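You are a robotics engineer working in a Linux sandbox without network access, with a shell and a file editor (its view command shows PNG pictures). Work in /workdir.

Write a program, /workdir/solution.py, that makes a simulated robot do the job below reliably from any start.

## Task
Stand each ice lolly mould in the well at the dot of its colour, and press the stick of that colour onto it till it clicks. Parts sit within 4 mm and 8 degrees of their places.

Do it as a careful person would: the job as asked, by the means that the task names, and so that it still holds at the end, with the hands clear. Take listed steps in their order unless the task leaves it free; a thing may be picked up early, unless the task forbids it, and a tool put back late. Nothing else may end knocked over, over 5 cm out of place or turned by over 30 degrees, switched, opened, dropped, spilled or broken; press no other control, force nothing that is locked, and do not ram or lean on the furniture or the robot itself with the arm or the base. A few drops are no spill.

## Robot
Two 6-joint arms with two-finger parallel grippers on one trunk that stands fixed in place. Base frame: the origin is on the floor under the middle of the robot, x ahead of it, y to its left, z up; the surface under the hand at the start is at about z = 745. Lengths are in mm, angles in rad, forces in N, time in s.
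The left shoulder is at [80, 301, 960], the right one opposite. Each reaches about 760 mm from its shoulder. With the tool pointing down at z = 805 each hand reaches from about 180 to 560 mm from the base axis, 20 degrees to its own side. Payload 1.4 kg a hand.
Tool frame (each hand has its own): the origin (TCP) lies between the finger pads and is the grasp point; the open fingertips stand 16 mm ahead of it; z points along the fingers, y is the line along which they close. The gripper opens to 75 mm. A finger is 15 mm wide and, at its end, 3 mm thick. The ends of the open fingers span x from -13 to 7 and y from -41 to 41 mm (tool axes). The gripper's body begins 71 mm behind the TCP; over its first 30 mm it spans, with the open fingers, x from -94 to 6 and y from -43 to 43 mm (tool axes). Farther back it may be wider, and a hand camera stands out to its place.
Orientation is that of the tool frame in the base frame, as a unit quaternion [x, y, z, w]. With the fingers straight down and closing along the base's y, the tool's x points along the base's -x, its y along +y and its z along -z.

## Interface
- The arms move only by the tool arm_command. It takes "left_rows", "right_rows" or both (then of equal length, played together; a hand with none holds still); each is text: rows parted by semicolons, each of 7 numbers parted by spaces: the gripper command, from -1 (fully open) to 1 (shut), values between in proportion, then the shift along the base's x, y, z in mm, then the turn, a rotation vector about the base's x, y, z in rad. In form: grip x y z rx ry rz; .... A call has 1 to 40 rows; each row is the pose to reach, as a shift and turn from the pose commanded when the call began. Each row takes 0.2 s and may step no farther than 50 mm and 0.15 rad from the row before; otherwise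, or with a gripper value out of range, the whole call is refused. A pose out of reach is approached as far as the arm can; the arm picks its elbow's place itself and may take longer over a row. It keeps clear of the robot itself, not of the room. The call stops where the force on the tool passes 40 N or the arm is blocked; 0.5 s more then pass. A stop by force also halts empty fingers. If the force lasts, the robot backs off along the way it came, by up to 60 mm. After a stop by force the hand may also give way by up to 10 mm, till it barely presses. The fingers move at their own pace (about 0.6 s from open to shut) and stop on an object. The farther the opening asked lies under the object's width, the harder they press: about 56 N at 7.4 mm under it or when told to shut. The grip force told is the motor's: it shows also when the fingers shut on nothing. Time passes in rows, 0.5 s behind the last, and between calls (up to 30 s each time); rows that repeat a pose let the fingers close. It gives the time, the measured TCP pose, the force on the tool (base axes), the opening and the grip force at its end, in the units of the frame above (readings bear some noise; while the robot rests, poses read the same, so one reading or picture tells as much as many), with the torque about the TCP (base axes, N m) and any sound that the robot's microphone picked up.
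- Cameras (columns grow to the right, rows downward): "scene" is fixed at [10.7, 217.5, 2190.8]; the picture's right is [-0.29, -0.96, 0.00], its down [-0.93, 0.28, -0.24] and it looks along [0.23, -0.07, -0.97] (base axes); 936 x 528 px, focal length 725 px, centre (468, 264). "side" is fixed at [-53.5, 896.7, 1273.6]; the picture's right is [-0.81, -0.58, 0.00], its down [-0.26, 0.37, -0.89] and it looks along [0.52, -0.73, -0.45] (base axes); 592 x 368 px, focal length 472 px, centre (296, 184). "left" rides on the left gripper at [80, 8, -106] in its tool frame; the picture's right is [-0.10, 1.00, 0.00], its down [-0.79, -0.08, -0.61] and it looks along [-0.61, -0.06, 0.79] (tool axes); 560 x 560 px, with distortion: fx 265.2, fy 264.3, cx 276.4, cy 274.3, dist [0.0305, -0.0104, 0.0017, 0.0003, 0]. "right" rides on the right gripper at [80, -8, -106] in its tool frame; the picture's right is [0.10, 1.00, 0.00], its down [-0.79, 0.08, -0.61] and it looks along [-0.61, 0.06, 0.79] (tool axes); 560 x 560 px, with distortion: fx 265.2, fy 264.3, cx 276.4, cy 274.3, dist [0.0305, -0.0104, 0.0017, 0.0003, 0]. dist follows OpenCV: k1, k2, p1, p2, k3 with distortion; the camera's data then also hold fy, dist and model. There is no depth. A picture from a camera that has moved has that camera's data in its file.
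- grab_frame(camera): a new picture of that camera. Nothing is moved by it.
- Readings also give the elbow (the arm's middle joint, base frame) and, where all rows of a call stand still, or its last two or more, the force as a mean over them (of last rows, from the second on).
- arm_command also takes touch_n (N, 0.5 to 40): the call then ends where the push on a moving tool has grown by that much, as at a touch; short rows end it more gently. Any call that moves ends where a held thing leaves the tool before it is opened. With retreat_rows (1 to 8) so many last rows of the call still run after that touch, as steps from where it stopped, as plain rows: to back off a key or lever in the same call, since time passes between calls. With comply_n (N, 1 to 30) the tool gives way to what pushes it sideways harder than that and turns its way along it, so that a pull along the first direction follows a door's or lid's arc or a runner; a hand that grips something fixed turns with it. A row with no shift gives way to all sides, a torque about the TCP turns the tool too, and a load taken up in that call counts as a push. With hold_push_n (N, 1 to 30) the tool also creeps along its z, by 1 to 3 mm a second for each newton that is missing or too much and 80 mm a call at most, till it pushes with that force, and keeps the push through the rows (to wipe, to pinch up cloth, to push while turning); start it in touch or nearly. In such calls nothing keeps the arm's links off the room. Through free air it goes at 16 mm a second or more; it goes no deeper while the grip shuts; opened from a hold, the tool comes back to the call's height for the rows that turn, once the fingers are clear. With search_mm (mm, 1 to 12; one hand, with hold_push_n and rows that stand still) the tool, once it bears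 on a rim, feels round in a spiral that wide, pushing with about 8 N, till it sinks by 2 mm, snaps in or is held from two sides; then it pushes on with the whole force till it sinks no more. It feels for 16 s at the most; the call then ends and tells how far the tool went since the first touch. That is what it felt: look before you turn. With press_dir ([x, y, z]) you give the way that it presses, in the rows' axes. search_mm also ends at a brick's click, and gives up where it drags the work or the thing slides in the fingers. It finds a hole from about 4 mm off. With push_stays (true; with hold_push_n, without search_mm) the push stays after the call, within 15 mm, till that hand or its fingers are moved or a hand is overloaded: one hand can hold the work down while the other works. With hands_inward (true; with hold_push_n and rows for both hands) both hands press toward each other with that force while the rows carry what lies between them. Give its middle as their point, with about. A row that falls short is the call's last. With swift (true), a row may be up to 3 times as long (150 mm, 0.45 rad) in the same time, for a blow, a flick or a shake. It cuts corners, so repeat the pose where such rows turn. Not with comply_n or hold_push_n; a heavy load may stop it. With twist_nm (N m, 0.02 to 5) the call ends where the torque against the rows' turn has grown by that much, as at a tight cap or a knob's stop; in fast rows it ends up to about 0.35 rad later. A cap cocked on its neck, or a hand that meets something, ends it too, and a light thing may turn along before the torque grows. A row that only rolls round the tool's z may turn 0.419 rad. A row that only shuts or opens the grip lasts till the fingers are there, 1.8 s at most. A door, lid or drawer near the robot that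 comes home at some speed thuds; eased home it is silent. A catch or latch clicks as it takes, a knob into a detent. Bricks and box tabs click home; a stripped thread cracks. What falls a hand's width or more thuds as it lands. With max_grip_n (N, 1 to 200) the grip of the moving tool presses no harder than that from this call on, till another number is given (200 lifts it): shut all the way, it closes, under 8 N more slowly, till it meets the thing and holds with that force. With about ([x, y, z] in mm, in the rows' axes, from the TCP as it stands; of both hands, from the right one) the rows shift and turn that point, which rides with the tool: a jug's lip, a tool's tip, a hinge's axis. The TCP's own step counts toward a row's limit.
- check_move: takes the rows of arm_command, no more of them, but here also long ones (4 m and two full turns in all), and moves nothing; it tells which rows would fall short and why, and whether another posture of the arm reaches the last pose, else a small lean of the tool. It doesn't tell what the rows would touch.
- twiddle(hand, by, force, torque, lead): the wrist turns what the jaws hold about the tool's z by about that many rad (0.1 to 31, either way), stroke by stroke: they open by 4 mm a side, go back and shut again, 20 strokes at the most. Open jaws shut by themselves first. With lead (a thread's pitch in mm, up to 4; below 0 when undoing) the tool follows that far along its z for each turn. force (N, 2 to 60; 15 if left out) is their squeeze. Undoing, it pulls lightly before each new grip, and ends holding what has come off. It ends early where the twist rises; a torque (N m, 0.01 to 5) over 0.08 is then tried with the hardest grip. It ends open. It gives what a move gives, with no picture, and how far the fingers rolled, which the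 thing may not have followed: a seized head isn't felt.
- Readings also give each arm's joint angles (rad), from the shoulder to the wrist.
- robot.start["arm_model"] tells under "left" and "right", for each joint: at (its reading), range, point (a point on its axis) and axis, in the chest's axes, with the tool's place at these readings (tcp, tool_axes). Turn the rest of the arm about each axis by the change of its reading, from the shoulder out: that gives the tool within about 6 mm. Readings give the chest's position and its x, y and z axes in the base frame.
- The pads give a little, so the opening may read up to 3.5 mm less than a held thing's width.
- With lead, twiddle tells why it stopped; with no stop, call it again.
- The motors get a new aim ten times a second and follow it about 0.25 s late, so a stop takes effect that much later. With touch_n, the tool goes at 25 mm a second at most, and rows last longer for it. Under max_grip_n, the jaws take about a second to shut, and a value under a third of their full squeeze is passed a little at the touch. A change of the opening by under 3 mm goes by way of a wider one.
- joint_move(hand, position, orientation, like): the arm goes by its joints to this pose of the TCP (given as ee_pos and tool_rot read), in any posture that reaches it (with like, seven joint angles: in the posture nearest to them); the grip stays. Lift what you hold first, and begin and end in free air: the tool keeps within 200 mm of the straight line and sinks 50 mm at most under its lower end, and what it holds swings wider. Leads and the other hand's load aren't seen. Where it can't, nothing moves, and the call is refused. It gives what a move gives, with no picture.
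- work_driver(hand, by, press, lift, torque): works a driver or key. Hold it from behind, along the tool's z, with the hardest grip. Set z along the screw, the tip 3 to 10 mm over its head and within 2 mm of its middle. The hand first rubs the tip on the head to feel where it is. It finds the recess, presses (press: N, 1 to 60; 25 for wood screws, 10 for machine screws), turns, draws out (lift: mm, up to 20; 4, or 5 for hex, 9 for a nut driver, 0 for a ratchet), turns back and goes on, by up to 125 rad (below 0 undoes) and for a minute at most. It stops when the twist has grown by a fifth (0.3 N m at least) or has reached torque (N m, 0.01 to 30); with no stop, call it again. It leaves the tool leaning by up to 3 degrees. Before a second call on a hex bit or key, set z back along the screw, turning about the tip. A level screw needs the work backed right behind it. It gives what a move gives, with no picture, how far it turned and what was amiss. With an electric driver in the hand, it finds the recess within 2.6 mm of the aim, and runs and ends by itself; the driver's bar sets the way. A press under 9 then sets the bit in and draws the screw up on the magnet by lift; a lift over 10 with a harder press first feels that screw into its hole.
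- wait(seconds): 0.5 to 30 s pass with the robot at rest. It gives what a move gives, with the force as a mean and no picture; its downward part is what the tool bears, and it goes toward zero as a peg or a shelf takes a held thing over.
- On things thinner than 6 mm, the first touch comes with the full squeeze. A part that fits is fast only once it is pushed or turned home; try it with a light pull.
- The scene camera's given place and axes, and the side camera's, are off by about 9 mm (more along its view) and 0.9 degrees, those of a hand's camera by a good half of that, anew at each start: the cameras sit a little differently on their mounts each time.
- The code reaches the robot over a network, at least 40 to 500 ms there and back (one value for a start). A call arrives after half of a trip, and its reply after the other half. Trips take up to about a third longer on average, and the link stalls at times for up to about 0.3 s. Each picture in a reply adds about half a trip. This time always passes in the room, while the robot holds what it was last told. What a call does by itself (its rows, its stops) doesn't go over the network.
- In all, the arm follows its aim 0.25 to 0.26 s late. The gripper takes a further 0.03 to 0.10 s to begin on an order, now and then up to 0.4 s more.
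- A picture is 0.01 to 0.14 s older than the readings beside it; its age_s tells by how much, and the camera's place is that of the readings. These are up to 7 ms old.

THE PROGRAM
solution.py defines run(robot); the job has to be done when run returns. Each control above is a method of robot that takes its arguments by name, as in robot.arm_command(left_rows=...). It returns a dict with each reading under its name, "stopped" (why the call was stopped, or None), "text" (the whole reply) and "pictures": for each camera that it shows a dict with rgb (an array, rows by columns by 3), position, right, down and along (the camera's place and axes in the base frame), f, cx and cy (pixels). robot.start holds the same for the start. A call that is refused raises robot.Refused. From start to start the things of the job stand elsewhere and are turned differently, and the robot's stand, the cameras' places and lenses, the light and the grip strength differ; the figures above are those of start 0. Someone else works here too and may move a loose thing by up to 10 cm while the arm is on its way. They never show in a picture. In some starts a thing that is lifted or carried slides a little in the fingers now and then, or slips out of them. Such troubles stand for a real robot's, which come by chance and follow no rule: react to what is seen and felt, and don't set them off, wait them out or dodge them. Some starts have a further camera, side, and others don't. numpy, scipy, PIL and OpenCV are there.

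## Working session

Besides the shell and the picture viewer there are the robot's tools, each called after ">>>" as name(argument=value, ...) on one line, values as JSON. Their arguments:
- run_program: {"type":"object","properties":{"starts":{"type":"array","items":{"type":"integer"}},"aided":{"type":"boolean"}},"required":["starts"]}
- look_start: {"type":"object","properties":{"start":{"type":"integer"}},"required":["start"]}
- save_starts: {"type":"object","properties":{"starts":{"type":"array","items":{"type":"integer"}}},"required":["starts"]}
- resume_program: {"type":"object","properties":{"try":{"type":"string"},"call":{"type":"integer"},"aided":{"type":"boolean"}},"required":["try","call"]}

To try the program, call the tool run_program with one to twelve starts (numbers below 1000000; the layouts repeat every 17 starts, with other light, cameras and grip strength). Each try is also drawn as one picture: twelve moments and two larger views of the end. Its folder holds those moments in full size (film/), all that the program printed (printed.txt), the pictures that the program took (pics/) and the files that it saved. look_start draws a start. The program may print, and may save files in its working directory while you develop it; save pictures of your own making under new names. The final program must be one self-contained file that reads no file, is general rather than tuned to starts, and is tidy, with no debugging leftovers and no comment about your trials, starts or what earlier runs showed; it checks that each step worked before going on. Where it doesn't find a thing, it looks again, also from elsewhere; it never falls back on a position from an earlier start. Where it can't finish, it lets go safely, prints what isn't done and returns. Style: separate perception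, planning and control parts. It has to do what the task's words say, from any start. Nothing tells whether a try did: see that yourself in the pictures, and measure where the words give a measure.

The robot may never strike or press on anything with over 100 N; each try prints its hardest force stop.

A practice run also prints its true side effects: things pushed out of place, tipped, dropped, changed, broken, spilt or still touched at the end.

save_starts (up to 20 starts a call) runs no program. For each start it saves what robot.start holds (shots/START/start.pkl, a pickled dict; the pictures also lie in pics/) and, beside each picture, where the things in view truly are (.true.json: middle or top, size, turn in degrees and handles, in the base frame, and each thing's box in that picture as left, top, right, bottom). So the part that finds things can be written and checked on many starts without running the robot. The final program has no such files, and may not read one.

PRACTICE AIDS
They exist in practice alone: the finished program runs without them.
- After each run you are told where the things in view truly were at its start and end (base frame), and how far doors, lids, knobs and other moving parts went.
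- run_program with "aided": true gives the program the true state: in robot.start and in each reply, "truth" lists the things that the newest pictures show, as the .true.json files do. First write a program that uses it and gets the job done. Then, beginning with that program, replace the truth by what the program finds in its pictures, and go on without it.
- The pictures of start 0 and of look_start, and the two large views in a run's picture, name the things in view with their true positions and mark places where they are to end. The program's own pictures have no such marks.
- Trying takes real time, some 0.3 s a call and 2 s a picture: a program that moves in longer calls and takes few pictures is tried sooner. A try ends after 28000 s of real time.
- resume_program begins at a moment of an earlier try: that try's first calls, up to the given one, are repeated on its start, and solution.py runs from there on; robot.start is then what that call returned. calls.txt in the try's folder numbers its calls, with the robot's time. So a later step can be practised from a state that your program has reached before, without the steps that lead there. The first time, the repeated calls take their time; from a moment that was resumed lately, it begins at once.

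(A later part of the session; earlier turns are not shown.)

```bash
cd /workdir; cat src/a_geometry.py src/dims.py src/b_shapes.py
```

```text
"""Fills an ice lolly stand: each mould into its well, each stick pressed onto its mould.

Parts of the program: geometry, shapes, perception, planning, control, the job.
Lengths are in mm, angles in rad, poses are 4x4 matrices in the base frame.
"""
import itertools
from collections import namedtuple
from functools import cached_property, lru_cache

import cv2
import numpy as np
from scipy.linalg import block_diag
from scipy.sparse.csgraph import shortest_path
from scipy.spatial import ConvexHull
from scipy.spatial.transform import Rotation

# ======================================================================================
# Geometry: poses and the kinematics of the arms
# ======================================================================================

HANDS = ("left", "right")
SIDE = {"left": 1.0, "right": -1.0}
OTHER = {"left": "right", "right": "left"}
UP = np.array([0.0, 0.0, 1.0])
POINT_DOWN = np.diag([-1.0, 1.0, -1.0])
JOINT_AXES = (2, 1, 1, 1, 0, 2)
JOINT_LOW = np.array([-2.58, -1.535, -1.27, -3.106, -1.535, -2.059])
JOINT_HIGH = np.array([2.58, 2.059, 1.483, -0.035, 1.535, 2.059])
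UPPER_ARM, FOREARM = 264.0, float(np.hypot(245, 60))
rad = np.radians


def unit(v):
    return v / (np.linalg.norm(v, axis=-1, keepdims=True) + 1e-12)


def ramp(x, zero, one):
    return np.clip((x - zero) / (one - zero), 0, 1)


def pose(R=np.eye(3), p=(0, 0, 0)):
    R, p = np.asarray(R), np.asarray(p, float)
    T = np.zeros(np.broadcast_shapes(R.shape[:-2], p.shape[:-1]) + (4, 4))
    T[..., :3, :3], T[..., :3, 3], T[..., 3, 3] = R, p, 1
    return T


def shift(x=0.0, y=0.0, z=0.0):
    return pose(p=(x, y, z))


def turn(axis, angle):
    """Pose that turns about coordinate axis 0, 1 or 2; the angle may be an array."""
    angle = np.asarray(angle, float)
    T = np.zeros(angle.shape + (4, 4))
    i, j = (axis + 1) % 3, (axis + 2) % 3
    T[..., axis, axis] = T[..., 3, 3] = 1
    T[..., i, i] = T[..., j, j] = np.cos(angle)
    T[..., j, i] = np.sin(angle)
    T[..., i, j] = -T[..., j, i]
    return T


def inv(T):
    R = np.swapaxes(T[..., :3, :3], -1, -2)
    return pose(R, -(R @ T[..., :3, 3:])[..., 0])


def carry(T, points):
    """Points (n, 3) moved by a pose, or by each of an array of poses."""
    return points @ np.swapaxes(T[..., :3, :3], -1, -2) + T[..., None, :3, 3]


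def from_vector(v):
    """Pose from six numbers: a shift and a rotation vector."""
    return pose(cv2.Rodrigues(np.array(v[3:], float))[0], v[:3])


def to_vector(T):
    return np.concatenate([T[..., :3, 3], Rotation.from_matrix(T[..., :3, :3]).as_rotvec()], -1)


def adjoint(T):
    """Matrix that rewrites a small motion given in the frame T in T's parent frame."""
    R, A = T[:3, :3], np.zeros((6, 6))
    A[:3, :3] = A[3:, 3:] = R
    A[:3, 3:] = np.cross(T[:3, 3], R, axisb=0, axisc=0)
    return A


def apart(A, B):
    """Distance and angle between two poses."""
    v = to_vector(inv(A) @ B)
    return np.linalg.norm(v[..., :3], axis=-1), np.linalg.norm(v[..., 3:], axis=-1)


def lines_through(start, poses, spacing):
    """Poses about that many mm apart on the straight lines from a start through some poses."""
    steps = []
    for A, B in zip([start, *poses], poses):
        v = to_vector(inv(A) @ B)
        shares = np.linspace(0, 1, int(max(np.linalg.norm(v[:3]), 100 * np.linalg.norm(v[3:])) / spacing) + 2)[1:, None]
        steps.append(A @ pose(Rotation.from_rotvec(shares * v[3:]).as_matrix(), shares * v[:3]))
    return np.concatenate(steps)


def tool_pose(p, yaw=0.0, tilt=0.0):
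    """Tool at p that points down, leaning by tilt toward the direction yaw."""
    return pose(p=p) @ turn(2, yaw) @ turn(1, -np.asarray(tilt)) @ pose(POINT_DOWN)


def joints_from_reading(hand, q):
    s = SIDE[hand]
    return np.array([-s * q[0], q[1], q[3] - np.pi / 2, q[4] - np.pi / 2, s * (q[5] - np.pi / 2), s * q[6]])


def joints_to_reading(hand, a):
    s = SIDE[hand]
    return [-s * a[0], a[1], 0.0, a[2] + np.pi / 2, a[3] + np.pi / 2, s * a[4] + np.pi / 2, s * a[5]]


def link_frames(hand, a):
    """Frames of the six links and of the tool."""
    offsets = ((60, 300 * SIDE[hand], 960), (20, 0, 0), (0, 0, UPPER_ARM), (245, 0, 60), (0, 0, -74), (0, 0, -35.3))
    T, frames = np.eye(4), []
    for j, offset in enumerate(offsets):
        step = turn(JOINT_AXES[j], a[..., j])
        step[..., :3, 3] = offset
        T = T @ step
        frames.append(T)
    return frames + [T @ pose(POINT_DOWN, (-44, 0, -131))]


def forward(hand, a):
    return link_frames(hand, np.asarray(a, float))[-1]


def inverse(hand, T):
    """Joint angles for tool poses, and the room left to the arm's limits (below 0: out of reach)."""
    R = T[..., :3, :3]
    wrist = T[..., :3, 3] + R @ np.array([-44, 0, -166.3]) - np.array([60, 300 * SIDE[hand], 960])
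    yaw = np.arctan2(wrist[..., 1], wrist[..., 0])
    M = turn(2, -yaw)[..., :3, :3] @ R @ POINT_DOWN
    swing = -np.arcsin(np.clip(M[..., 1, 2], -1, 1))
    pitch = np.arctan2(M[..., 0, 2], M[..., 2, 2])
    roll = np.arctan2(M[..., 1, 0], M[..., 1, 1])
    x = np.hypot(wrist[..., 0], wrist[..., 1]) - 20 + 74 * np.sin(pitch)
    z = wrist[..., 2] + 74 * np.cos(pitch)
    span = np.hypot(x, z)
    bend = np.arccos(np.clip((span ** 2 - UPPER_ARM ** 2 - FOREARM ** 2) / (2 * UPPER_ARM * FOREARM), -1, 1))
    shoulder = np.arctan2(x, z) - np.arctan2(FOREARM * np.sin(bend), UPPER_ARM + FOREARM * np.cos(bend))
    elbow = bend - np.arctan2(245, 60)
    a = np.stack([yaw, shoulder, elbow, pitch - shoulder - elbow, swing, roll], -1)
    return a, np.minimum(joint_room(a), (UPPER_ARM + FOREARM - span) / 100)


def joint_room(a):
    return np.minimum(a - JOINT_LOW, JOINT_HIGH - a).min(-1)


def tool_jacobian(hand, a):
    """Small motion of the tool, in its own frame, for a turn of each joint."""
    frames = link_frames(hand, a)
    back = inv(frames[-1])
    return np.stack([adjoint(back @ F)[:, 3 + k] for F, k in zip(frames, JOINT_AXES)], 1)
MOULD = dict(x=27.0, y=41.0, r=7.6, height=72.0, foot_x=19.5, foot_y=33.5, foot_r=6.0, wall=2.4)
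STICK = dict(x=29.1, y=42.9, r=8.6, flange=2.75, plug_x=21.7, plug_y=34.8, plug_r=5.3, plug=6.0, chamfer=1.5,
             blade_x=3.6, blade_y=11.85, blade=54.6, point=3.9, point_y=7.7,
             grip_x=10.6, grip_y=23.5, neck_y=18.7, grip_r=2.4, grip=36.5, ear_r=4.2, ear_y=8.6, ear_z=34.5)
STAND = dict(x=248.0, y=83.7, r=17.3, base=5.6, floor=10.0, plate=10.0, height=36.0, pitch=46.1, well_x=31.5, well_y=45.6, well_r=11.8,
             wall=3.8, dot_y=-31.6, dot_r=6.6)
TRAY = dict(x=189.5, y=220.3, r=16.5, rim=9.0, flare=0.3)
RACK = dict(x=190.0, y=221.5, r=18.0, rim=10.0, flare=1.0, row=50.0, deck=46.0, front=76.0, back=76.0, height=60.0, hole_r=7.0)
LEAFLET = dict(x=420.0, y=149.0, height=265.0)
# ======================================================================================
# Shapes: the things of the job and the gripper, each a set of convex blocks
# ======================================================================================

COLOURS = ("red", "orange", "yellow", "green", "blue")
TABLE_Z = 745.0
#DIMS


def rounded(width, depth, radius, z, x=0.0, y=0.0, steps=4):
    """Outline of a rounded rectangle at height z, counter-clockwise."""
    arcs = []
    for k, (sx, sy) in enumerate(((1, 1), (-1, 1), (-1, -1), (1, -1))):
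        a = (k + np.linspace(0, 1, steps)) * np.pi / 2
        arcs.append(np.c_[x + sx * (width / 2 - radius) + radius * np.cos(a),
                          y + sy * (depth / 2 - radius) + radius * np.sin(a), np.full(steps, z)])
    return np.vstack(arcs)


def circle(radius, x, y, z):
    a = np.arange(16) * np.pi / 8
    return np.c_[x + radius * np.cos(a), y + radius * np.sin(a), np.full(16, z)]


def box(xs, ys, zs):
    return np.array(list(itertools.product(xs, ys, zs)), float)


def points_along(a, b, spacing):
    n = max(1, round(np.linalg.norm(b - a) / spacing))
    return a + (b - a) * ((np.arange(n) + 0.5) / n)[:, None]


class Block:
    """Convex hull of some corners, with its face planes and its edges."""

    def __init__(self, *corners):
        corners = np.vstack(corners)
        hull = ConvexHull(corners)
        self.corners, self.triangles = corners[hull.vertices], corners[hull.simplices]
        self.centre = (corners.min(0) + corners.max(0)) / 2
        self.radius = np.linalg.norm(corners - self.centre, axis=1).max()
        _, first, face = np.unique(hull.equations.round(4) + 0.0, axis=0, return_index=True, return_inverse=True)
        self.planes = hull.equations[first]
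        self.edges = []
        for i, (simplex, neighbours) in enumerate(zip(hull.simplices, hull.neighbors)):
            for k, j in enumerate(neighbours):
                if j > i and face[i] != face[j]:
                    a, b = corners[np.delete(simplex, k)]
                    self.edges.append((a, b, hull.equations[i, :3], hull.equations[j, :3]))


class Shape:
    """Blocks, with points on the edges that a picture can show.

    A block's outline counts where nothing of the same shape lies behind it. A loop is a line
    on a face that looks up: (corners, feature, +1 if the feature is inside else -1).
    """

    def __init__(self, blocks, feature, spacing, loops=(), outlined=None):
        self.blocks, self.feature, self.spacing = blocks, feature, spacing
        self.corners = np.vstack([b.corners for b in blocks])
        self.low, self.high = self.corners.min(0), self.corners.max(0)
        self.centre = (self.low + self.high) / 2
        self.radius = np.linalg.norm(self.corners - self.centre, axis=1).max()
        rows, features = [], []
        for block in blocks if outlined is None else outlined:
            index = blocks.index(block) if block in blocks else len(blocks)
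            for a, b, n1, n2 in block.edges:
                for p in points_along(a, b, spacing):
                    rows.append([*p, *unit(b - a), *n1, *n2, *unit(n1 + n2), index])
                    features.append(feature)
        for corners, loop_feature, sense in loops:
            for a, b in zip(corners, np.roll(corners, -1, 0)):
                along = unit(b - a)
                for p in points_along(a, b, spacing):
                    rows.append([*p, *along, *UP, *UP, *(sense * np.cross(along, UP)), -1])
                    features.append(loop_feature)
        rows = np.array(rows).reshape(-1, 16)
        self.points, self.tangents, self.face1, self.face2, self.outward = np.split(rows[:, :15], 5, 1)
        self.owner, self.features = rows[:, 15].astype(int), np.array(features)

    def exact_distance(self, points):
        points = points.astype(np.float32)
        return np.min([(b.planes[:, :3].astype(np.float32) @ points.T + b.planes[:, 3:].astype(np.float32)).max(0) for b in self.blocks], 0)

    @cached_property
    def field(self):
        """A grid of distances to the surface, with its first corner and its cell size."""
        cell = max(1.0, float(np.prod(self.high - self.low + 30) / 1e6) ** (1 / 3))
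        axes = [np.arange(a - 15, b + 15 + cell, cell) for a, b in zip(self.low, self.high)]
        layers = np.stack(np.meshgrid(*axes, indexing="ij", copy=False), -1, dtype=np.float32)
        grid = np.array([self.exact_distance(layer.reshape(-1, 3)) for layer in layers]).reshape(layers.shape[:3])
        return grid, layers[0, 0, 0].copy(), cell

    def distance(self, points):
        grid, corner, cell = self.field
        index, beyond = 0, 0
        for axis, size in enumerate(grid.shape):
            place = (points[..., axis] - corner[axis]) / cell
            inside = np.clip(place, 0, size - 1)
            index, beyond = index * size + (inside + 0.5).astype(np.int32), beyond + (place - inside) ** 2
        near = grid.ravel()[index]
        return np.where(beyond > 0, np.sqrt(near ** 2 + cell ** 2 * beyond), near)

    @cached_property
    def cloud(self):
        """Points all over the surface, about as far apart as the edge points are."""
        points = []
        for block in self.blocks:
            for a, b, c in block.triangles:
                n = int(max(np.linalg.norm(u - v) for u, v in ((a, b), (b, c), (c, a))) / self.spacing * 2) + 1
                i, j = np.triu_indices(n + 1)
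                points.append(a + np.outer(i / n, b - a) + np.outer(1 - j / n, c - a))
        points = np.vstack([self.corners, *points])
        points = points[self.exact_distance(points) > -0.2]
        return points[np.sort(np.unique(np.rint(points / max(self.spacing, 3.0)), axis=0, return_index=True)[1])].astype(np.float32)


def make_mould(d):
    blocks = [Block(rounded(d["foot_x"], d["foot_y"], d["foot_r"], 0), rounded(d["x"], d["y"], d["r"], d["height"]))]
    mouth = rounded(d["x"] - 2 * d["wall"], d["y"] - 2 * d["wall"], d["r"] - d["wall"], d["height"])
    return Shape(blocks, "own", 2.0, [(mouth, "light", -1)])


def make_stick(d):
    """The origin is the middle of the flange's underside; z runs toward the handle."""
    ball = np.array([v for v in itertools.product((-1, 0, 1), repeat=3) if 0 < np.abs(v).sum() < 3], float)
    blocks = [
        Block(rounded(d["x"], d["y"], d["r"], 0), rounded(d["x"], d["y"], d["r"], d["flange"])),
        Block(rounded(d["plug_x"], d["plug_y"], d["plug_r"], 0),
              rounded(d["plug_x"], d["plug_y"], d["plug_r"], d["chamfer"] - d["plug"]),
              rounded(d["plug_x"] - 2 * d["chamfer"], d["plug_y"] - 2 * d["chamfer"], d["plug_r"] - d["chamfer"], -d["plug"])),
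        Block(rounded(d["blade_x"], d["blade_y"], 1.2, -d["plug"], steps=3),
              rounded(d["blade_x"], d["blade_y"], 1.2, d["point"] - d["blade"], steps=3),
              rounded(d["blade_x"] - 1, d["point_y"], 0.7, -d["blade"], steps=3)),
        Block(rounded(d["grip_x"], d["neck_y"], d["grip_r"], d["flange"], steps=3),
              rounded(d["grip_x"], d["grip_y"], d["grip_r"], d["grip"] - 2, steps=3),
              rounded(d["grip_x"] - 3, d["grip_y"] - 3, d["grip_r"] - 1.5, d["grip"], steps=3))]
    blocks += [Block(unit(ball) * d["ear_r"] + (0, s * d["ear_y"], d["ear_z"])) for s in (-1, 1)]
    return Shape(blocks, "own", 2.0)


def make_stand(d):
    blocks = [Block(rounded(d["x"], d["y"], d["r"], d["base"]), rounded(d["x"], d["y"], d["r"], d["plate"]))]
    loops = []
    for k in range(5):
        x = (k - 2) * d["pitch"]
        top = rounded(d["well_x"], d["well_y"], d["well_r"], d["height"], x)
        blocks.append(Block(rounded(d["well_x"], d["well_y"], d["well_r"], d["plate"], x), top))
        mouth = rounded(d["well_x"] - 2 * d["wall"], d["well_y"] - 2 * d["wall"], d["well_r"] - d["wall"], d["height"], x)
        loops += [(top, "light", 1), (mouth, "light", -1), (circle(d["dot_r"], x, d["dot_y"], d["plate"] + 0.3), "pale", -1)]
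    return Shape(blocks, "pale", 4.0, loops, outlined=blocks[:1])


def tray_blocks(d):
    """The hull of a tray, and the blocks of its floor and rim."""
    def outline(inset, z, steps=4):
        return rounded(d["x"] - 2 * inset, d["y"] - 2 * inset, d["r"] - inset, z, steps=steps)

    blocks = [Block(outline(5, 0), outline(5, 4))]
    rim = outline(3, 0, 3)
    for a, b in zip(rim, np.roll(rim, -1, 0)):
        across = 1.5 * np.cross(unit(b - a), UP)
        blocks.append(Block([p + s * across + z * UP for p in (a, b) for s in (-1, 1) for z in (3, d["rim"])]))
    return Block(outline(0, d["rim"]), outline(d["flare"], 1)), blocks


def make_tray(d):
    hull, blocks = tray_blocks(d)
    return Shape(blocks, "teal", 6.0, outlined=[hull])


def make_rack(d):
    """A tray with two bridges, whose holes hold sticks upright."""
    hull, blocks = tray_blocks(d)
    loops = []
    for y, half, holes in ((-d["row"], d["front"], (-50, 0, 50)), (d["row"], d["back"], (-25, 25))):
        ys = (y - d["deck"] / 2, y + d["deck"] / 2)
        blocks.append(Block(box((-half, half), ys, (d["height"] - 3, d["height"]))))
        blocks += [Block(box((s * half, s * (half - 3)), ys, (4, d["height"] - 3))) for s in (-1, 1)]
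        loops.append((box((-half, half), ys, [d["height"]])[[0, 2, 3, 1]], "light", 1))
        loops += [(circle(d["hole_r"], x, y, d["height"]), "light", -1) for x in holes]
    return Shape(blocks, "pale", 5.0, loops, outlined=[hull])


def make_leaflet(d):
    """A board that leans back on a prop; the origin is under its lower edge."""
    half = d["x"] / 2
    board = np.array([(-half, 0, 2), (half, 0, 2), (half, d["y"], d["height"]), (-half, d["y"], d["height"])])
    return Shape([Block(board, box((-half, half), (0, d["y"]), [0]))], "pale", 10.0, [(board, "pale", 1)], outlined=[])


MOULD_SHAPE, STICK_SHAPE, STAND_SHAPE = make_mould(MOULD), make_stick(STICK), make_stand(STAND)
TRAY_SHAPE, RACK_SHAPE, LEAFLET_SHAPE = make_tray(TRAY), make_rack(RACK), make_leaflet(LEAFLET)

# Sections through a finger: height along the tool's z, least x, greatest x, thickness.
FINGER = ((16, -5.8, 4.2, 3.3), (10, -11.5, 5.4, 3.5), (0, -20, 5.3, 5.4), (-12, -27.6, 5.4, 7.4), (-24, -35, 6.5, 11.2),
          (-34, -44.3, 6.5, 15.5), (-52, -94, 7, 23), (-64, -94, 7, 25))
OPEN = 75.0
MOUNTS = {"left": from_vector([79.5, 7.7, -105.3, -0.4968, -0.5475, 1.6022]),
          "right": from_vector([79.6, -7.85, -106.0, -0.5334, -0.4838, 1.4150])}


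def finger_blocks(sign, gap=0.0):
    sections = [box((back, front), sign * (gap / 2 + np.array([0.6, thick])), [z]) for z, back, front, thick in FINGER]
    return [Block(a, b) for a, b in zip(sections, sections[1:])]


def rod(a, b, radius):
    axis = unit(np.subtract(b, a))
    u = unit(np.cross(axis, (0.3, 0.9, 0.1)))
    ring = circle(radius, 0, 0, 0)[::2, :2] @ np.array([u, np.cross(axis, u)])
    return Block(ring + a, ring + b)


def solid(spacing, *blocks):
    return Shape(list(blocks), "dark", spacing, outlined=[])


def make_open_fingers():
    fingers = [finger_blocks(sign, OPEN) for sign in (-1, 1)]
    return Shape(fingers[0] + fingers[1], "dark", 2.0, outlined=fingers[0][:5] + fingers[1][:5])


OPEN_FINGERS = make_open_fingers()
TIP_SHAPES = {sign: solid(3.0, *finger_blocks(sign)[:3]) for sign in (-1, 1)}
ROOT_SHAPES = {sign: solid(7.0, *finger_blocks(sign)[3:]) for sign in (-1, 1)}
PALM_SHAPE = solid(13.0, Block(box((-94, 8), (-50, 50), (-84, -58))), rod((-44, 0, -84), (-44, 0, -195), 32))
CAMERA_SHAPES = {h: solid(8.0, Block(carry(MOUNTS[h], box((-11, 11), (-11, 11), (-23, 0)))), rod((-20, 0, -117), (85, 8 * SIDE[h], -115), 6))
                 for h in HANDS}
LINK_SHAPES = {h: {1: solid(30.0, rod((0, 0, -45), (0, 0, UPPER_ARM + 45), 56)),
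                   2: solid(25.0, rod((-35, 0, 45), (280, 0, 60), 52)),
                   3: solid(20.0, Block(box((-42, 42), (-42, 42), (-40, 35))), rod((-45, 0, -74), (85, 0, -74), 36))}
               for h in HANDS}
SHELF_SHAPE = solid(40.0, Block(box((0, 160), (-450, 450), (700, 870))))
UNSEEN_SHAPE = solid(40.0, Block(box((170, 860), (-750, 750), (700, 860))), Block(box((620, 860), (-750, 750), (700, 1020))))
WALL_X = 860.0


def gripper_bodies(hand, T, gap, margin=0.0):
    """The gripper's bodies (shape, pose, margin); the margin is least at the fingertips."""
    bodies = [(PALM_SHAPE, T, margin + 3), (CAMERA_SHAPES[hand], T, margin + 3)]
    for sign in (-1, 1):
        finger = T @ pose(p=np.multiply.outer(gap, (0, sign / 2, 0)))
        bodies += [(TIP_SHAPES[sign], finger, margin), (ROOT_SHAPES[sign], finger, margin + 1)]
    return bodies


def link_bodies(hand, joints, margin=0.0):
    frames = link_frames(hand, joints)
    return [(shape, frames[k], margin + 8) for k, shape in LINK_SHAPES[hand].items()]
```

```bash
cd /workdir; cat src/c_vision.py src/d_belief.py
```

```text
# ======================================================================================
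# Perception: pictures, and fitting shapes to them
# ======================================================================================

HUE_RANGES = {"red": (-22, -12, 12, 17), "orange": (13, 18, 31, 37), "yellow": (35, 40, 60, 70),
              "green": (62, 75, 135, 150), "teal": (150, 160, 185, 193), "blue": (188, 196, 230, 245)}
SHADED_AS = {"orange": "red", "yellow": "orange"}


class View:
    """A picture, freed of distortion, with maps that tell how much each pixel shows a feature."""

    def __init__(self, camera, picture):
        self.camera, self.rgb = camera, picture["rgb"]
        self.focal = np.array([picture["f"], picture.get("fy", picture["f"])])
        self.middle = np.array([picture["cx"], picture["cy"]]) - 0.5
        if "dist" in picture:
            K = np.array([[self.focal[0], 0, self.middle[0]], [0, self.focal[1], self.middle[1]], [0, 0, 1]])
            maps = cv2.initUndistortRectifyMap(K, np.array(picture["dist"], float), None, K, self.rgb.shape[1::-1], cv2.CV_32FC1)
            self.rgb = cv2.remap(self.rgb, *maps, cv2.INTER_CUBIC, borderMode=cv2.BORDER_REPLICATE)
        axes = np.stack([picture["right"], picture["down"], picture["along"]], 1)
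        self.pose = pose(Rotation.from_matrix(axes).as_matrix(), picture["position"])
        self.size = np.array(self.rgb.shape[1::-1])
        self.robot = []
        self.maps = {}

    def project(self, points):
        """Pixels and depths of base frame points."""
        X = (points - self.pose[:3, 3]) @ self.pose[:3, :3]
        return X[..., :2] / np.maximum(X[..., 2:], 1) * self.focal + self.middle, X[..., 2]

    def shows(self, points, border=3):
        pixels, depth = self.project(points)
        return (depth > 20) & (pixels >= border).all(-1) & (pixels <= self.size - 1 - border).all(-1)

    def rays(self, pixels):
        flat = (np.asarray(pixels, float) - self.middle) / self.focal
        return np.concatenate([flat, np.ones_like(flat[..., :1])], -1) @ self.pose[:3, :3].T

    def at_height(self, pixels, z):
        rays = self.rays(pixels)
        return self.pose[:3, 3] + rays * (z - self.pose[2, 3]) / np.minimum(rays[..., 2:], -1e-3)

    def scale(self, point):
        """Pixels for each mm at that point."""
        return self.focal[0] / max(self.project(point)[1], 30)

    @cached_property
    def masked(self):
        return footprint(self, self.robot) > 0

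    @cached_property
    def smooth(self):
        return cv2.GaussianBlur(self.rgb.astype(np.float32), (0, 0), 0.6)

    @cached_property
    def hsv(self):
        hue, saturation, value = cv2.split(cv2.cvtColor(self.smooth, cv2.COLOR_RGB2HSV))
        return (hue + 60) % 360 - 60, saturation, value

    @cached_property
    def wood(self):
        """The table's hue, and for each pixel the saturation that the table has at its brightness."""
        hue, saturation, value = (c[::3, ::3].ravel() for c in self.hsv)
        wooden = (hue > 24) & (hue < 42) & (saturation > 0.25) & (saturation < 0.8) & (value > 60)
        level, tint = 1.0, 32.0
        usual = lambda v: np.interp(v, (0, 60, 110, 160, 210, 255), (0.9, 0.82, 0.7, 0.55, 0.43, 0.32))
        if wooden.mean() > 0.04:
            tint = float(np.median(hue[wooden]))
            level = float(np.clip(np.median(saturation[wooden] / usual(value[wooden])), 0.75, 1.3))
        table = np.minimum(level * usual(np.arange(256)), 0.88).astype(np.float32)
        return tint, table[self.hsv[2].astype(np.uint8)]

    def feature(self, name):
        if name not in self.maps:
            self.maps[name] = self.compute(name).astype(np.float32)
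        return self.maps[name]

    def compute(self, name):
        hue, saturation, value = self.hsv
        if name == "light":
            return 2.0 * np.log(self.smooth @ np.float32([0.3, 0.5, 0.2]) + 30)
        if name == "dark":
            return ramp(value, 150, 40) * ramp(saturation * value, 55, 25)
        if name.startswith("maybe "):
            colour = name[6:]
            shaded = self.feature(SHADED_AS.get(colour, colour)) * ramp(value, 170, 120)
            return np.maximum.reduce([self.feature(colour), shaded, ramp(value, 50, 25)])
        tint, wood = self.wood
        if name == "pale":
            return ramp(saturation / wood, 0.95, 0.4) * ramp(value, 35, 70)
        a, b, c, d = HUE_RANGES[name]
        if name in ("orange", "yellow"):
            off = hue - tint + 32
            beyond = (saturation - wood) / (1 - wood)
            lean = np.clip((32 - off) / 16 if name == "orange" else (off - 36) / 14, -0.3, 0.5)
            return ramp(off, a, b) * ramp(off, d, c) * ramp(beyond + lean, 0.25, 0.7) * ramp(value, 25, 50)
        strong = ramp(saturation, 0.35, 0.55) if name == "red" else ramp(saturation, 0.2, 0.4)
        return ramp(hue, a, b) * ramp(hue, d, c) * strong * ramp(saturation * value, 10, 24)


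def sample(image, pixels):
    pixels = pixels.astype(np.float32)
    return cv2.remap(image, pixels[..., 0], pixels[..., 1], cv2.INTER_LINEAR, borderMode=cv2.BORDER_REPLICATE)


def crossings(shape, eye, points, grow=0.0):
    """Where the ray from the eye (0) through each point (1) enters each block; inf if it misses."""
    entry = np.full((len(points), len(shape.blocks)), np.inf)
    rays = points - eye
    ways = unit(rays)
    for k, block in enumerate(shape.blocks):
        to_block = block.centre - eye
        near = np.flatnonzero(to_block @ to_block - (ways @ to_block) ** 2 < (block.radius + 2 * abs(grow)) ** 2)
        if len(near):
            speed = rays[near] @ block.planes[:, :3].T
            t = (grow - block.planes[:, :3] @ eye - block.planes[:, 3]) / np.where(np.abs(speed) < 1e-9, 1e-9, speed)
            first, last = np.where(speed < 0, t, -np.inf).max(1), np.where(speed < 0, np.inf, t).min(1)
            entry[near, k] = np.where((first < last) & (last > 0), first, np.inf)
    return entry


def hidden(view, points, bodies):
    return blocked(view.pose[:3, 3], points, [*bodies, *view.robot])


def blocked(eye, points, bodies):
    """Which points lie behind one of the bodies (shape, pose, margin)."""
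    covered = np.zeros(len(points), bool)
    ways = unit(points - eye)
    for shape, T, margin in bodies:
        to_body = T[:3, :3] @ shape.centre + T[:3, 3] - eye
        near = ~covered & (to_body @ to_body - (ways @ to_body) ** 2 < (shape.radius + 2 * margin) ** 2)
        if near.any():
            back = inv(T)
            local_eye, local = carry(back, eye[None])[0], carry(back, points[near])
            reach = 1 - (3 * margin + 1) / np.linalg.norm(local - local_eye, axis=1)
            covered[near] = crossings(shape, local_eye, local, margin).min(1) < reach
    return covered


class Edges:
    """The edge points of a shape that a view should show, and the edges found near them.

    Bodies may hide the shape, and its outline doesn't show against a twin of its own colour.
    """

    CHOICES = 3

    def __init__(self, view, shape, T, colour, bodies, twins=()):
        self.view = view
        eye = carry(inv(T), view.pose[None, :3, 3])[0]
        sight = unit(eye - shape.points)
        facing1, facing2 = (sight * shape.face1).sum(1), (sight * shape.face2).sum(1)
        keep = np.where(shape.owner < 0, facing1 > 0.15, facing1 * facing2 < 0)
        keep &= view.shows(carry(T, shape.points)) & (np.abs((sight * shape.tangents).sum(1)) < 0.97)
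        index = np.flatnonzero(keep)
        owner = shape.owner[index]
        outside = shape.points[index] + np.where(owner < 0, 0, 0.4)[:, None] * shape.outward[index]
        entry = crossings(shape, eye, outside, -0.05)
        entry[owner[:, None] == np.arange(len(shape.blocks))] = np.inf
        index = index[entry.min(1) > np.where(owner < 0, 0.998, 1e9)]
        index = index[~hidden(view, carry(T, shape.points[index]), bodies)]
        beyond = carry(T, eye + 3 * (shape.points[index] - eye))
        index = index[(shape.owner[index] < 0) | ~blocked(view.pose[:3, 3], beyond, twins)]
        self.points = shape.points[index]
        self.features = np.where(shape.features[index] == "own", colour or "", shape.features[index])
        pixels = view.project(carry(T, self.points))[0]
        along = view.project(carry(T, self.points + 0.1 * shape.tangents[index]))[0] - pixels
        out = view.project(carry(T, self.points + 0.1 * shape.outward[index]))[0] - pixels
        normals = unit(along[:, ::-1] * (1, -1))
        self.normals = normals * np.where((normals * out).sum(1) < 0, -1, 1)[:, None]
        self.pixels = pixels

    def search(self, reach):
        """Finds for each point the strongest drops of its feature along the outward normal."""
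        n = len(self.points)
        steps = np.arange(-reach - 1.5, reach + 1.6, 0.5)
        lines = self.pixels[:, None] + steps[:, None] * self.normals[:, None]
        profile = np.zeros((n, len(steps)), np.float32)
        for name in np.unique(self.features):
            rows = self.features == name
            profile[rows] = sample(self.view.feature(name), lines[rows])
        drop = profile[:, :-4] - profile[:, 4:]
        peak = np.where((drop[:, 1:-1] >= drop[:, :-2]) & (drop[:, 1:-1] > drop[:, 2:]), drop[:, 1:-1], 0)
        best = np.argsort(-peak, 1)[:, :self.CHOICES]
        rows = np.arange(n)[:, None]
        before, at, after = (drop[rows, best + k] for k in range(3))
        self.offsets = steps[best + 3] + 0.25 * (before - after) / np.minimum(before - 2 * at + after, -1e-6)
        self.strength = ramp(peak[rows, best], 0.08, 0.35)
        self.offsets[self.strength == 0] = 0

    def sharpen(self):
        """Moves each edge found to where the colour itself is halfway between its two sides."""
        steps = np.arange(-3, 3.1, 0.5)
        lines = self.pixels[:, None, None] + (self.offsets[..., None] + steps)[..., None] * self.normals[:, None, None]
        colour = sample(self.view.smooth, lines.reshape(len(lines), -1, 2)).reshape(len(lines), -1, len(steps), 3)
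        contrast = colour[:, :, 2] - colour[:, :, -3]
        slope = ((colour[:, :, :-2] - colour[:, :, 2:]) * unit(contrast)[:, :, None]).sum(-1)
        weight = np.maximum(slope - 0.4 * slope.max(-1, keepdims=True), 0) * np.exp(-(steps[1:-1] / 2.5) ** 2)
        self.offsets = self.offsets + (weight * steps[1:-1]).sum(-1) / (weight.sum(-1) + 1e-6)

    def equations(self, T, tolerance):
        """Slopes by a small motion of the shape, misses in pixels, and weights."""
        view = self.view
        relative = inv(view.pose) @ T
        X = carry(relative, self.points)
        flat = X[:, :2] / X[:, 2:]
        moved = ((flat * view.focal + view.middle - self.pixels) * self.normals).sum(1)
        misses = self.offsets - moved[:, None]
        weights = self.strength / (1 + (misses / tolerance) ** 2) ** 2
        rows, choice = np.arange(len(X)), weights.argmax(1)
        pull = self.normals * view.focal / X[:, 2:]
        slope = np.c_[pull, -(pull * flat).sum(1)] @ relative[:3, :3]
        return np.c_[slope, np.cross(self.points, slope)], misses[rows, choice], weights[rows, choice]


class Fit:
    """A shape's pose drawn onto the edges in some views, starting from T and held by a prior.

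    Blur and glare make a thing look a little thicker or thinner, so each kind of edge may swell.
    """

    SWELL = 0.35

    def __init__(self, views, shape, T, covariance, colour=None, bodies=(), twins=(), reaches=(10, 5, 3), prior=None):
        self.pose, self.support, self.count = T, 0.0, 0
        self.information, self.pull = np.zeros((6, 6)), np.zeros(6)
        prior, stiffness = T if prior is None else prior, np.linalg.inv(covariance)
        for reach in reaches:
            self.edges = [e for e in (Edges(v, shape, self.pose, colour, bodies, twins) for v in views) if len(e.points) > 3]
            if not self.edges:
                return
            for edges in self.edges:
                edges.search(reach)
                if reach <= 3:
                    edges.sharpen()
            shading = np.concatenate([e.features == "light" for e in self.edges])
            for tolerance in (reach, 0.7 * reach, 0.5 * reach, 0.4 * reach):
                J, miss, weight = (np.concatenate(x) for x in zip(*(e.equations(self.pose, tolerance) for e in self.edges)))
                weight = weight / (max(1.0, 0.25 * reach) ** 2 * (0.5 + weight.sum() / 150))
                J = np.c_[J, shading, ~shading]
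                H, g = J.T @ (J * weight[:, None]), J.T @ (miss * weight)
                swell = H[:6, 6:] / (np.diag(H)[6:] + self.SWELL ** -2)
                self.information, self.pull = H[:6, :6] - swell @ H[6:, :6], g[:6] - swell @ g[6:]
                step = np.linalg.solve(self.information + stiffness, self.pull + stiffness @ to_vector(inv(self.pose) @ prior))
                self.pose = self.pose @ from_vector(step)
                self.pull = self.pull - self.information @ step
        weights = np.concatenate([e.equations(self.pose, 2.5)[2] for e in self.edges])
        self.support, self.count = float(weights.mean()), len(weights)
        self.covariance = np.linalg.inv(self.information + stiffness)


def spread(mm, degrees):
    """Covariance of a pose from its deviations; each may be one number or three."""
    return np.diag(np.concatenate([np.broadcast_to(mm, 3), rad(np.broadcast_to(degrees, 3))]) ** 2.0)


def paint(canvas, outlines):
    """Fills the convex hull of each set of pixels."""
    for pixels in outlines:
        hull = cv2.convexHull(np.clip(pixels * 16, -1e6, 1e6).astype(np.int32))
        cv2.fillConvexPoly(canvas, hull, 1, cv2.LINE_8, 4)
    return canvas


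def footprint(view, bodies):
    """Mask of the pixels that the bodies cover."""
    canvas = np.zeros(view.size[::-1], np.uint8)
    for shape, T, _ in bodies:
        seen = (view.project(carry(T, block.corners)) for block in shape.blocks)
        paint(canvas, [pixels for pixels, depth in seen if depth.min() > 10])
    return canvas


class Overlap:
    """How well a shape at a pose covers the pixels of its colour; areas are in square mm."""

    def __init__(self, view, shape, T, colour, bodies, twins):
        centre = carry(T, shape.centre[None])[0]
        middle, depth = view.project(centre)
        self.hit = self.miss = self.stray = 0.0
        if depth < 40:
            return
        cell = max(1.0, 1.5 * view.scale(centre))
        corners = view.project(carry(T, shape.corners))[0]
        low = np.maximum(corners.min(0) - 14 * cell, 0)
        high = np.minimum(corners.max(0) + 14 * cell, view.size - 1)
        if (high - low < 2 * cell).any():
            return
        grid = np.stack(np.meshgrid(*(np.arange(a, b, cell) for a, b in zip(low, high))), -1)
        coloured = sample(view.feature(colour), grid)
        canvas = np.zeros(coloured.shape, np.uint8)
        paint(canvas, [(view.project(carry(T, b.corners))[0] - low) / cell for b in shape.blocks])
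        eye = view.pose[:3, 3]
        rays = view.rays(grid[canvas > 0])
        local = carry(inv(T), np.vstack([eye, eye + rays]))
        entry = crossings(shape, local[0], local[1:]).min(1)
        on = np.isfinite(entry)
        visible = ~hidden(view, eye + rays[on] * entry[on, None], bodies)
        inside, maybe = (image[canvas > 0][on] for image in (coloured, sample(view.feature("maybe " + colour), grid)))
        near = cv2.dilate(canvas, np.ones((3, 3), np.uint8)) > 0
        for twin, twin_pose, _ in twins:
            other = paint(np.zeros_like(canvas), [(view.project(carry(twin_pose, b.corners))[0] - low) / cell for b in twin.blocks])
            near |= cv2.dilate(other, np.ones((5, 5), np.uint8)) > 0
        area = (cell / view.scale(centre)) ** 2
        self.hit = area * float((inside * np.where(visible, 1, 0.6)).sum())
        self.miss = area * float(ramp(maybe[visible], 0.6, 0).sum())
        self.stray = area * float(ramp(coloured[~near], 0.4, 1).sum())

    @property
    def filled(self):
        return self.hit / (self.hit + self.miss + 1)

    @property
    def share(self):
        return self.hit / (self.hit + self.miss + self.stray + 1)


def patches(view, colour, excluded):
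    """Middles of the patches of a colour, largest first, as pixels."""
    mask = ((view.feature(colour) > 0.5) & (excluded == 0)).astype(np.uint8)
    _, _, stats, middles = cv2.connectedComponentsWithStats(cv2.morphologyEx(mask, cv2.MORPH_CLOSE, np.ones((3, 3), np.uint8)))
    found = []
    for area, middle in zip(stats[1:, cv2.CC_STAT_AREA], middles[1:]):
        point = view.at_height(middle, TABLE_Z + 25)
        if 130 < point[0] < 900 and abs(point[1]) < 900 and area / view.scale(point) ** 2 > 35:
            found.append((area / view.scale(point) ** 2, middle))
    return [middle for _, middle in sorted(found, key=lambda f: -f[0])]


def match_outlines(view, shape, rests, pixel, weights, count):
    """The best poses for a shape near a pixel, out of resting poses that may slide sideways."""
    heights = carry(rests, shape.centre[None])[:, 0, 2]
    anchors = np.array([view.at_height(pixel, z) for z in heights])
    poses = rests.copy()
    poses[:, :2, 3] += anchors[:, :2] - carry(rests, shape.centre[None])[:, 0, :2]
    cell = max(1.0, 2.0 * view.scale(anchors[0]))
    blocks = [(view.project(carry(poses, b.corners))[0] - pixel) / cell for b in shape.blocks if b.radius > 7]
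    half = int(min(max(np.abs(b).max() for b in blocks) + 1, 60))
    slide = int(42 * view.scale(anchors[0]) / cell)
    steps = np.arange(-half - slide, half + slide + 1) * cell
    grid = (np.stack(np.meshgrid(steps, steps), -1) + pixel).astype(np.float32)
    field = cv2.remap(weights, grid[..., 0], grid[..., 1], cv2.INTER_LINEAR, borderValue=-0.2)
    scores = []
    for k in range(len(poses)):
        template = paint(np.zeros((2 * half + 1,) * 2, np.float32), [b[k] + half for b in blocks])
        _, score, _, place = cv2.minMaxLoc(cv2.matchTemplate(field, template, cv2.TM_CCORR))
        poses[k, :3, 3] += view.at_height(pixel + (np.array(place) - slide) * cell, heights[k]) - anchors[k]
        scores.append(score)
    chosen = []
    for k in np.argsort(scores)[::-1]:
        if all(abs(poses[k, :3, 2] @ T[:3, 2]) < 0.93 or poses[k, :3, 2] @ T[:3, 2] < 0 or abs(poses[k, :3, 0] @ T[:3, 0]) < 0.85 for T in chosen):
            chosen.append(poses[k])
            if len(chosen) == count:
                break
    return chosen


def resting_poses(shape, attitudes):
    """Poses at the origin for each (tilt, roll, height of the lowest point) and every 15 degrees of yaw."""
    poses = []
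    for tilt, roll, lowest in attitudes:
        T = turn(1, rad(tilt)) @ turn(2, rad(roll))
        T[2, 3] = TABLE_Z + lowest - carry(T, shape.corners)[:, 2].min()
        poses.append(turn(2, rad(np.arange(0, 360 if tilt % 180 else 180, 15))) @ T)
    return np.concatenate(poses)


def rate_poses(view, feature, inside, outside, poses):
    """For each pose, how much better the inside points show a feature than the outside points."""
    image = cv2.blur(np.where(view.masked, np.float32(0.4), view.feature(feature)), (3, 3))
    scores = []
    for some in np.array_split(poses, len(poses) // 4000 + 1):
        pixels = view.project(carry(some, np.vstack([inside, outside])))[0].astype(np.float32)
        values = cv2.remap(image, pixels[..., 0], pixels[..., 1], cv2.INTER_LINEAR, borderValue=0.4)
        scores.append(values[:, :len(inside)].mean(1) - values[:, len(inside):].sum(1) / max(1, len(outside)))
    return np.concatenate(scores)


def best_apart(poses, scores, count, mm, angle):
    """The best-scoring poses that differ from each other."""
    chosen = []
    for k in np.argsort(-scores)[:400]:
        if all(d > mm or a > angle for d, a in (apart(T, poses[k]) for T in chosen)):
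            chosen.append(poses[k])
            if len(chosen) == count:
                break
    return chosen
# ======================================================================================
# Perception: one Kalman filter for the arms' errors, the cameras and the things
# ======================================================================================


class Belief:
    """The joint covariance of the errors of all frames."""

    def __init__(self):
        self.frames, self.P = [], np.zeros((0, 0))

    def add(self, frame, covariance):
        self.frames.append(frame)
        self.P = block_diag(self.P, covariance)
        return slice(len(self.P) - len(covariance), len(self.P))

    def fuse(self, slopes, information, pull):
        """Takes in a measurement of slopes @ errors, given as information matrix and vector."""
        shared = self.P @ slopes.T
        gain = shared @ np.linalg.inv(np.eye(len(pull)) + information @ slopes @ shared)
        self.P -= gain @ information @ shared.T
        self.P = (self.P + self.P.T) / 2
        correction = gain @ pull
        for frame in self.frames:
            frame.correct(correction[frame.slot])


class Frame:
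    """A pose that is known only roughly, in the base frame or in a parent frame."""

    def __init__(self, belief, local, covariance, parent=None):
        self.belief, self.local, self.parent = belief, local, parent
        self.slot = belief.add(self, covariance)

    @property
    def pose(self):
        return self.parent.pose @ self.local if self.parent else self.local

    def slopes(self):
        """The error of the pose, in its own frame, for each error in the belief."""
        J = adjoint(inv(self.local)) @ self.parent.slopes() if self.parent else np.zeros((6, len(self.belief.P)))
        J[:, self.slot] += np.eye(6)
        return J

    def slopes_from(self, other):
        return self.slopes() - adjoint(inv(self.pose) @ other.pose) @ other.slopes()

    def covariance_from(self, other):
        J = self.slopes_from(other)
        return J @ self.belief.P @ J.T

    def correct(self, change):
        self.local = self.local @ from_vector(change)

    def loosen(self, covariance):
        self.belief.P[self.slot, self.slot] += covariance

    def reset(self, local, covariance, parent=None):
        """Forgets what was known of this frame."""
        self.local, self.parent = local, parent
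        self.belief.P[self.slot] = self.belief.P[:, self.slot] = 0
        self.loosen(covariance)

    def attach(self, parent):
        """Gives the frame another parent, or none, and keeps it where it is."""
        J = self.slopes_from(parent) if parent else self.slopes()
        self.local, self.parent = inv(parent.pose) @ self.pose if parent else self.pose, parent
        P = self.belief.P
        P[self.slot] = J @ P
        P[:, self.slot] = P @ J.T


class Tool(Frame):
    """A hand's true pose: each joint is off its reading by a lasting offset and some passing play."""

    OFFSET = np.array([0.03, 0.03, 0.03, 0.04, 0.03, 0.03])
    PLAY = np.array([0.0012, 0.001, 0.001, 0.002, 0.002, 0.002])

    def __init__(self, belief, hand):
        self.belief, self.hand, self.parent = belief, hand, None
        self.errors, self.reading, self.gap = np.zeros(12), np.zeros(6), OPEN
        self.slot = belief.add(self, np.diag(np.concatenate([self.OFFSET, self.PLAY]) ** 2))

    @property
    def offsets(self):
        return self.errors[:6] + self.errors[6:]

    @property
    def joints(self):
        return self.reading + self.offsets

    @property
    def pose(self):
        return forward(self.hand, self.joints)

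    def slopes(self):
        J = np.zeros((6, len(self.belief.P)))
        J[:, self.slot] = np.tile(tool_jacobian(self.hand, self.joints), 2)
        return J

    def correct(self, change):
        self.errors += change

    def read(self, reading, gap):
        """Takes in new readings; the farther a joint has turned, the less of its play is kept."""
        turned = np.abs(reading - self.reading)
        keep = np.concatenate([np.ones(6), np.exp(-turned / 0.1)])
        self.reading, self.gap, self.errors = reading, gap, self.errors * keep
        self.belief.P[self.slot] *= keep[:, None]
        self.belief.P[:, self.slot] *= keep
        self.loosen(np.diag(np.concatenate([0.0005 ** 2 * turned, self.PLAY ** 2 * (1.01 - keep[6:] ** 2)])))


class Thing(Frame):
    """Something on the table. It is found once it has a pose, and sure while the pictures agree with it."""

    def __init__(self, belief, kind, colour=None):
        super().__init__(belief, np.eye(4), spread(1, 1))
        self.kind, self.colour, self.shape = kind, colour, SHAPES[kind]
        self.found = self.sure = self.home = self.clicked = False
        self.width = 0.0

    def __str__(self):
        return f"{self.colour} {self.kind}" if self.colour else self.kind

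    @property
    def centre(self):
        return carry(self.pose, self.shape.centre[None])[0]
```

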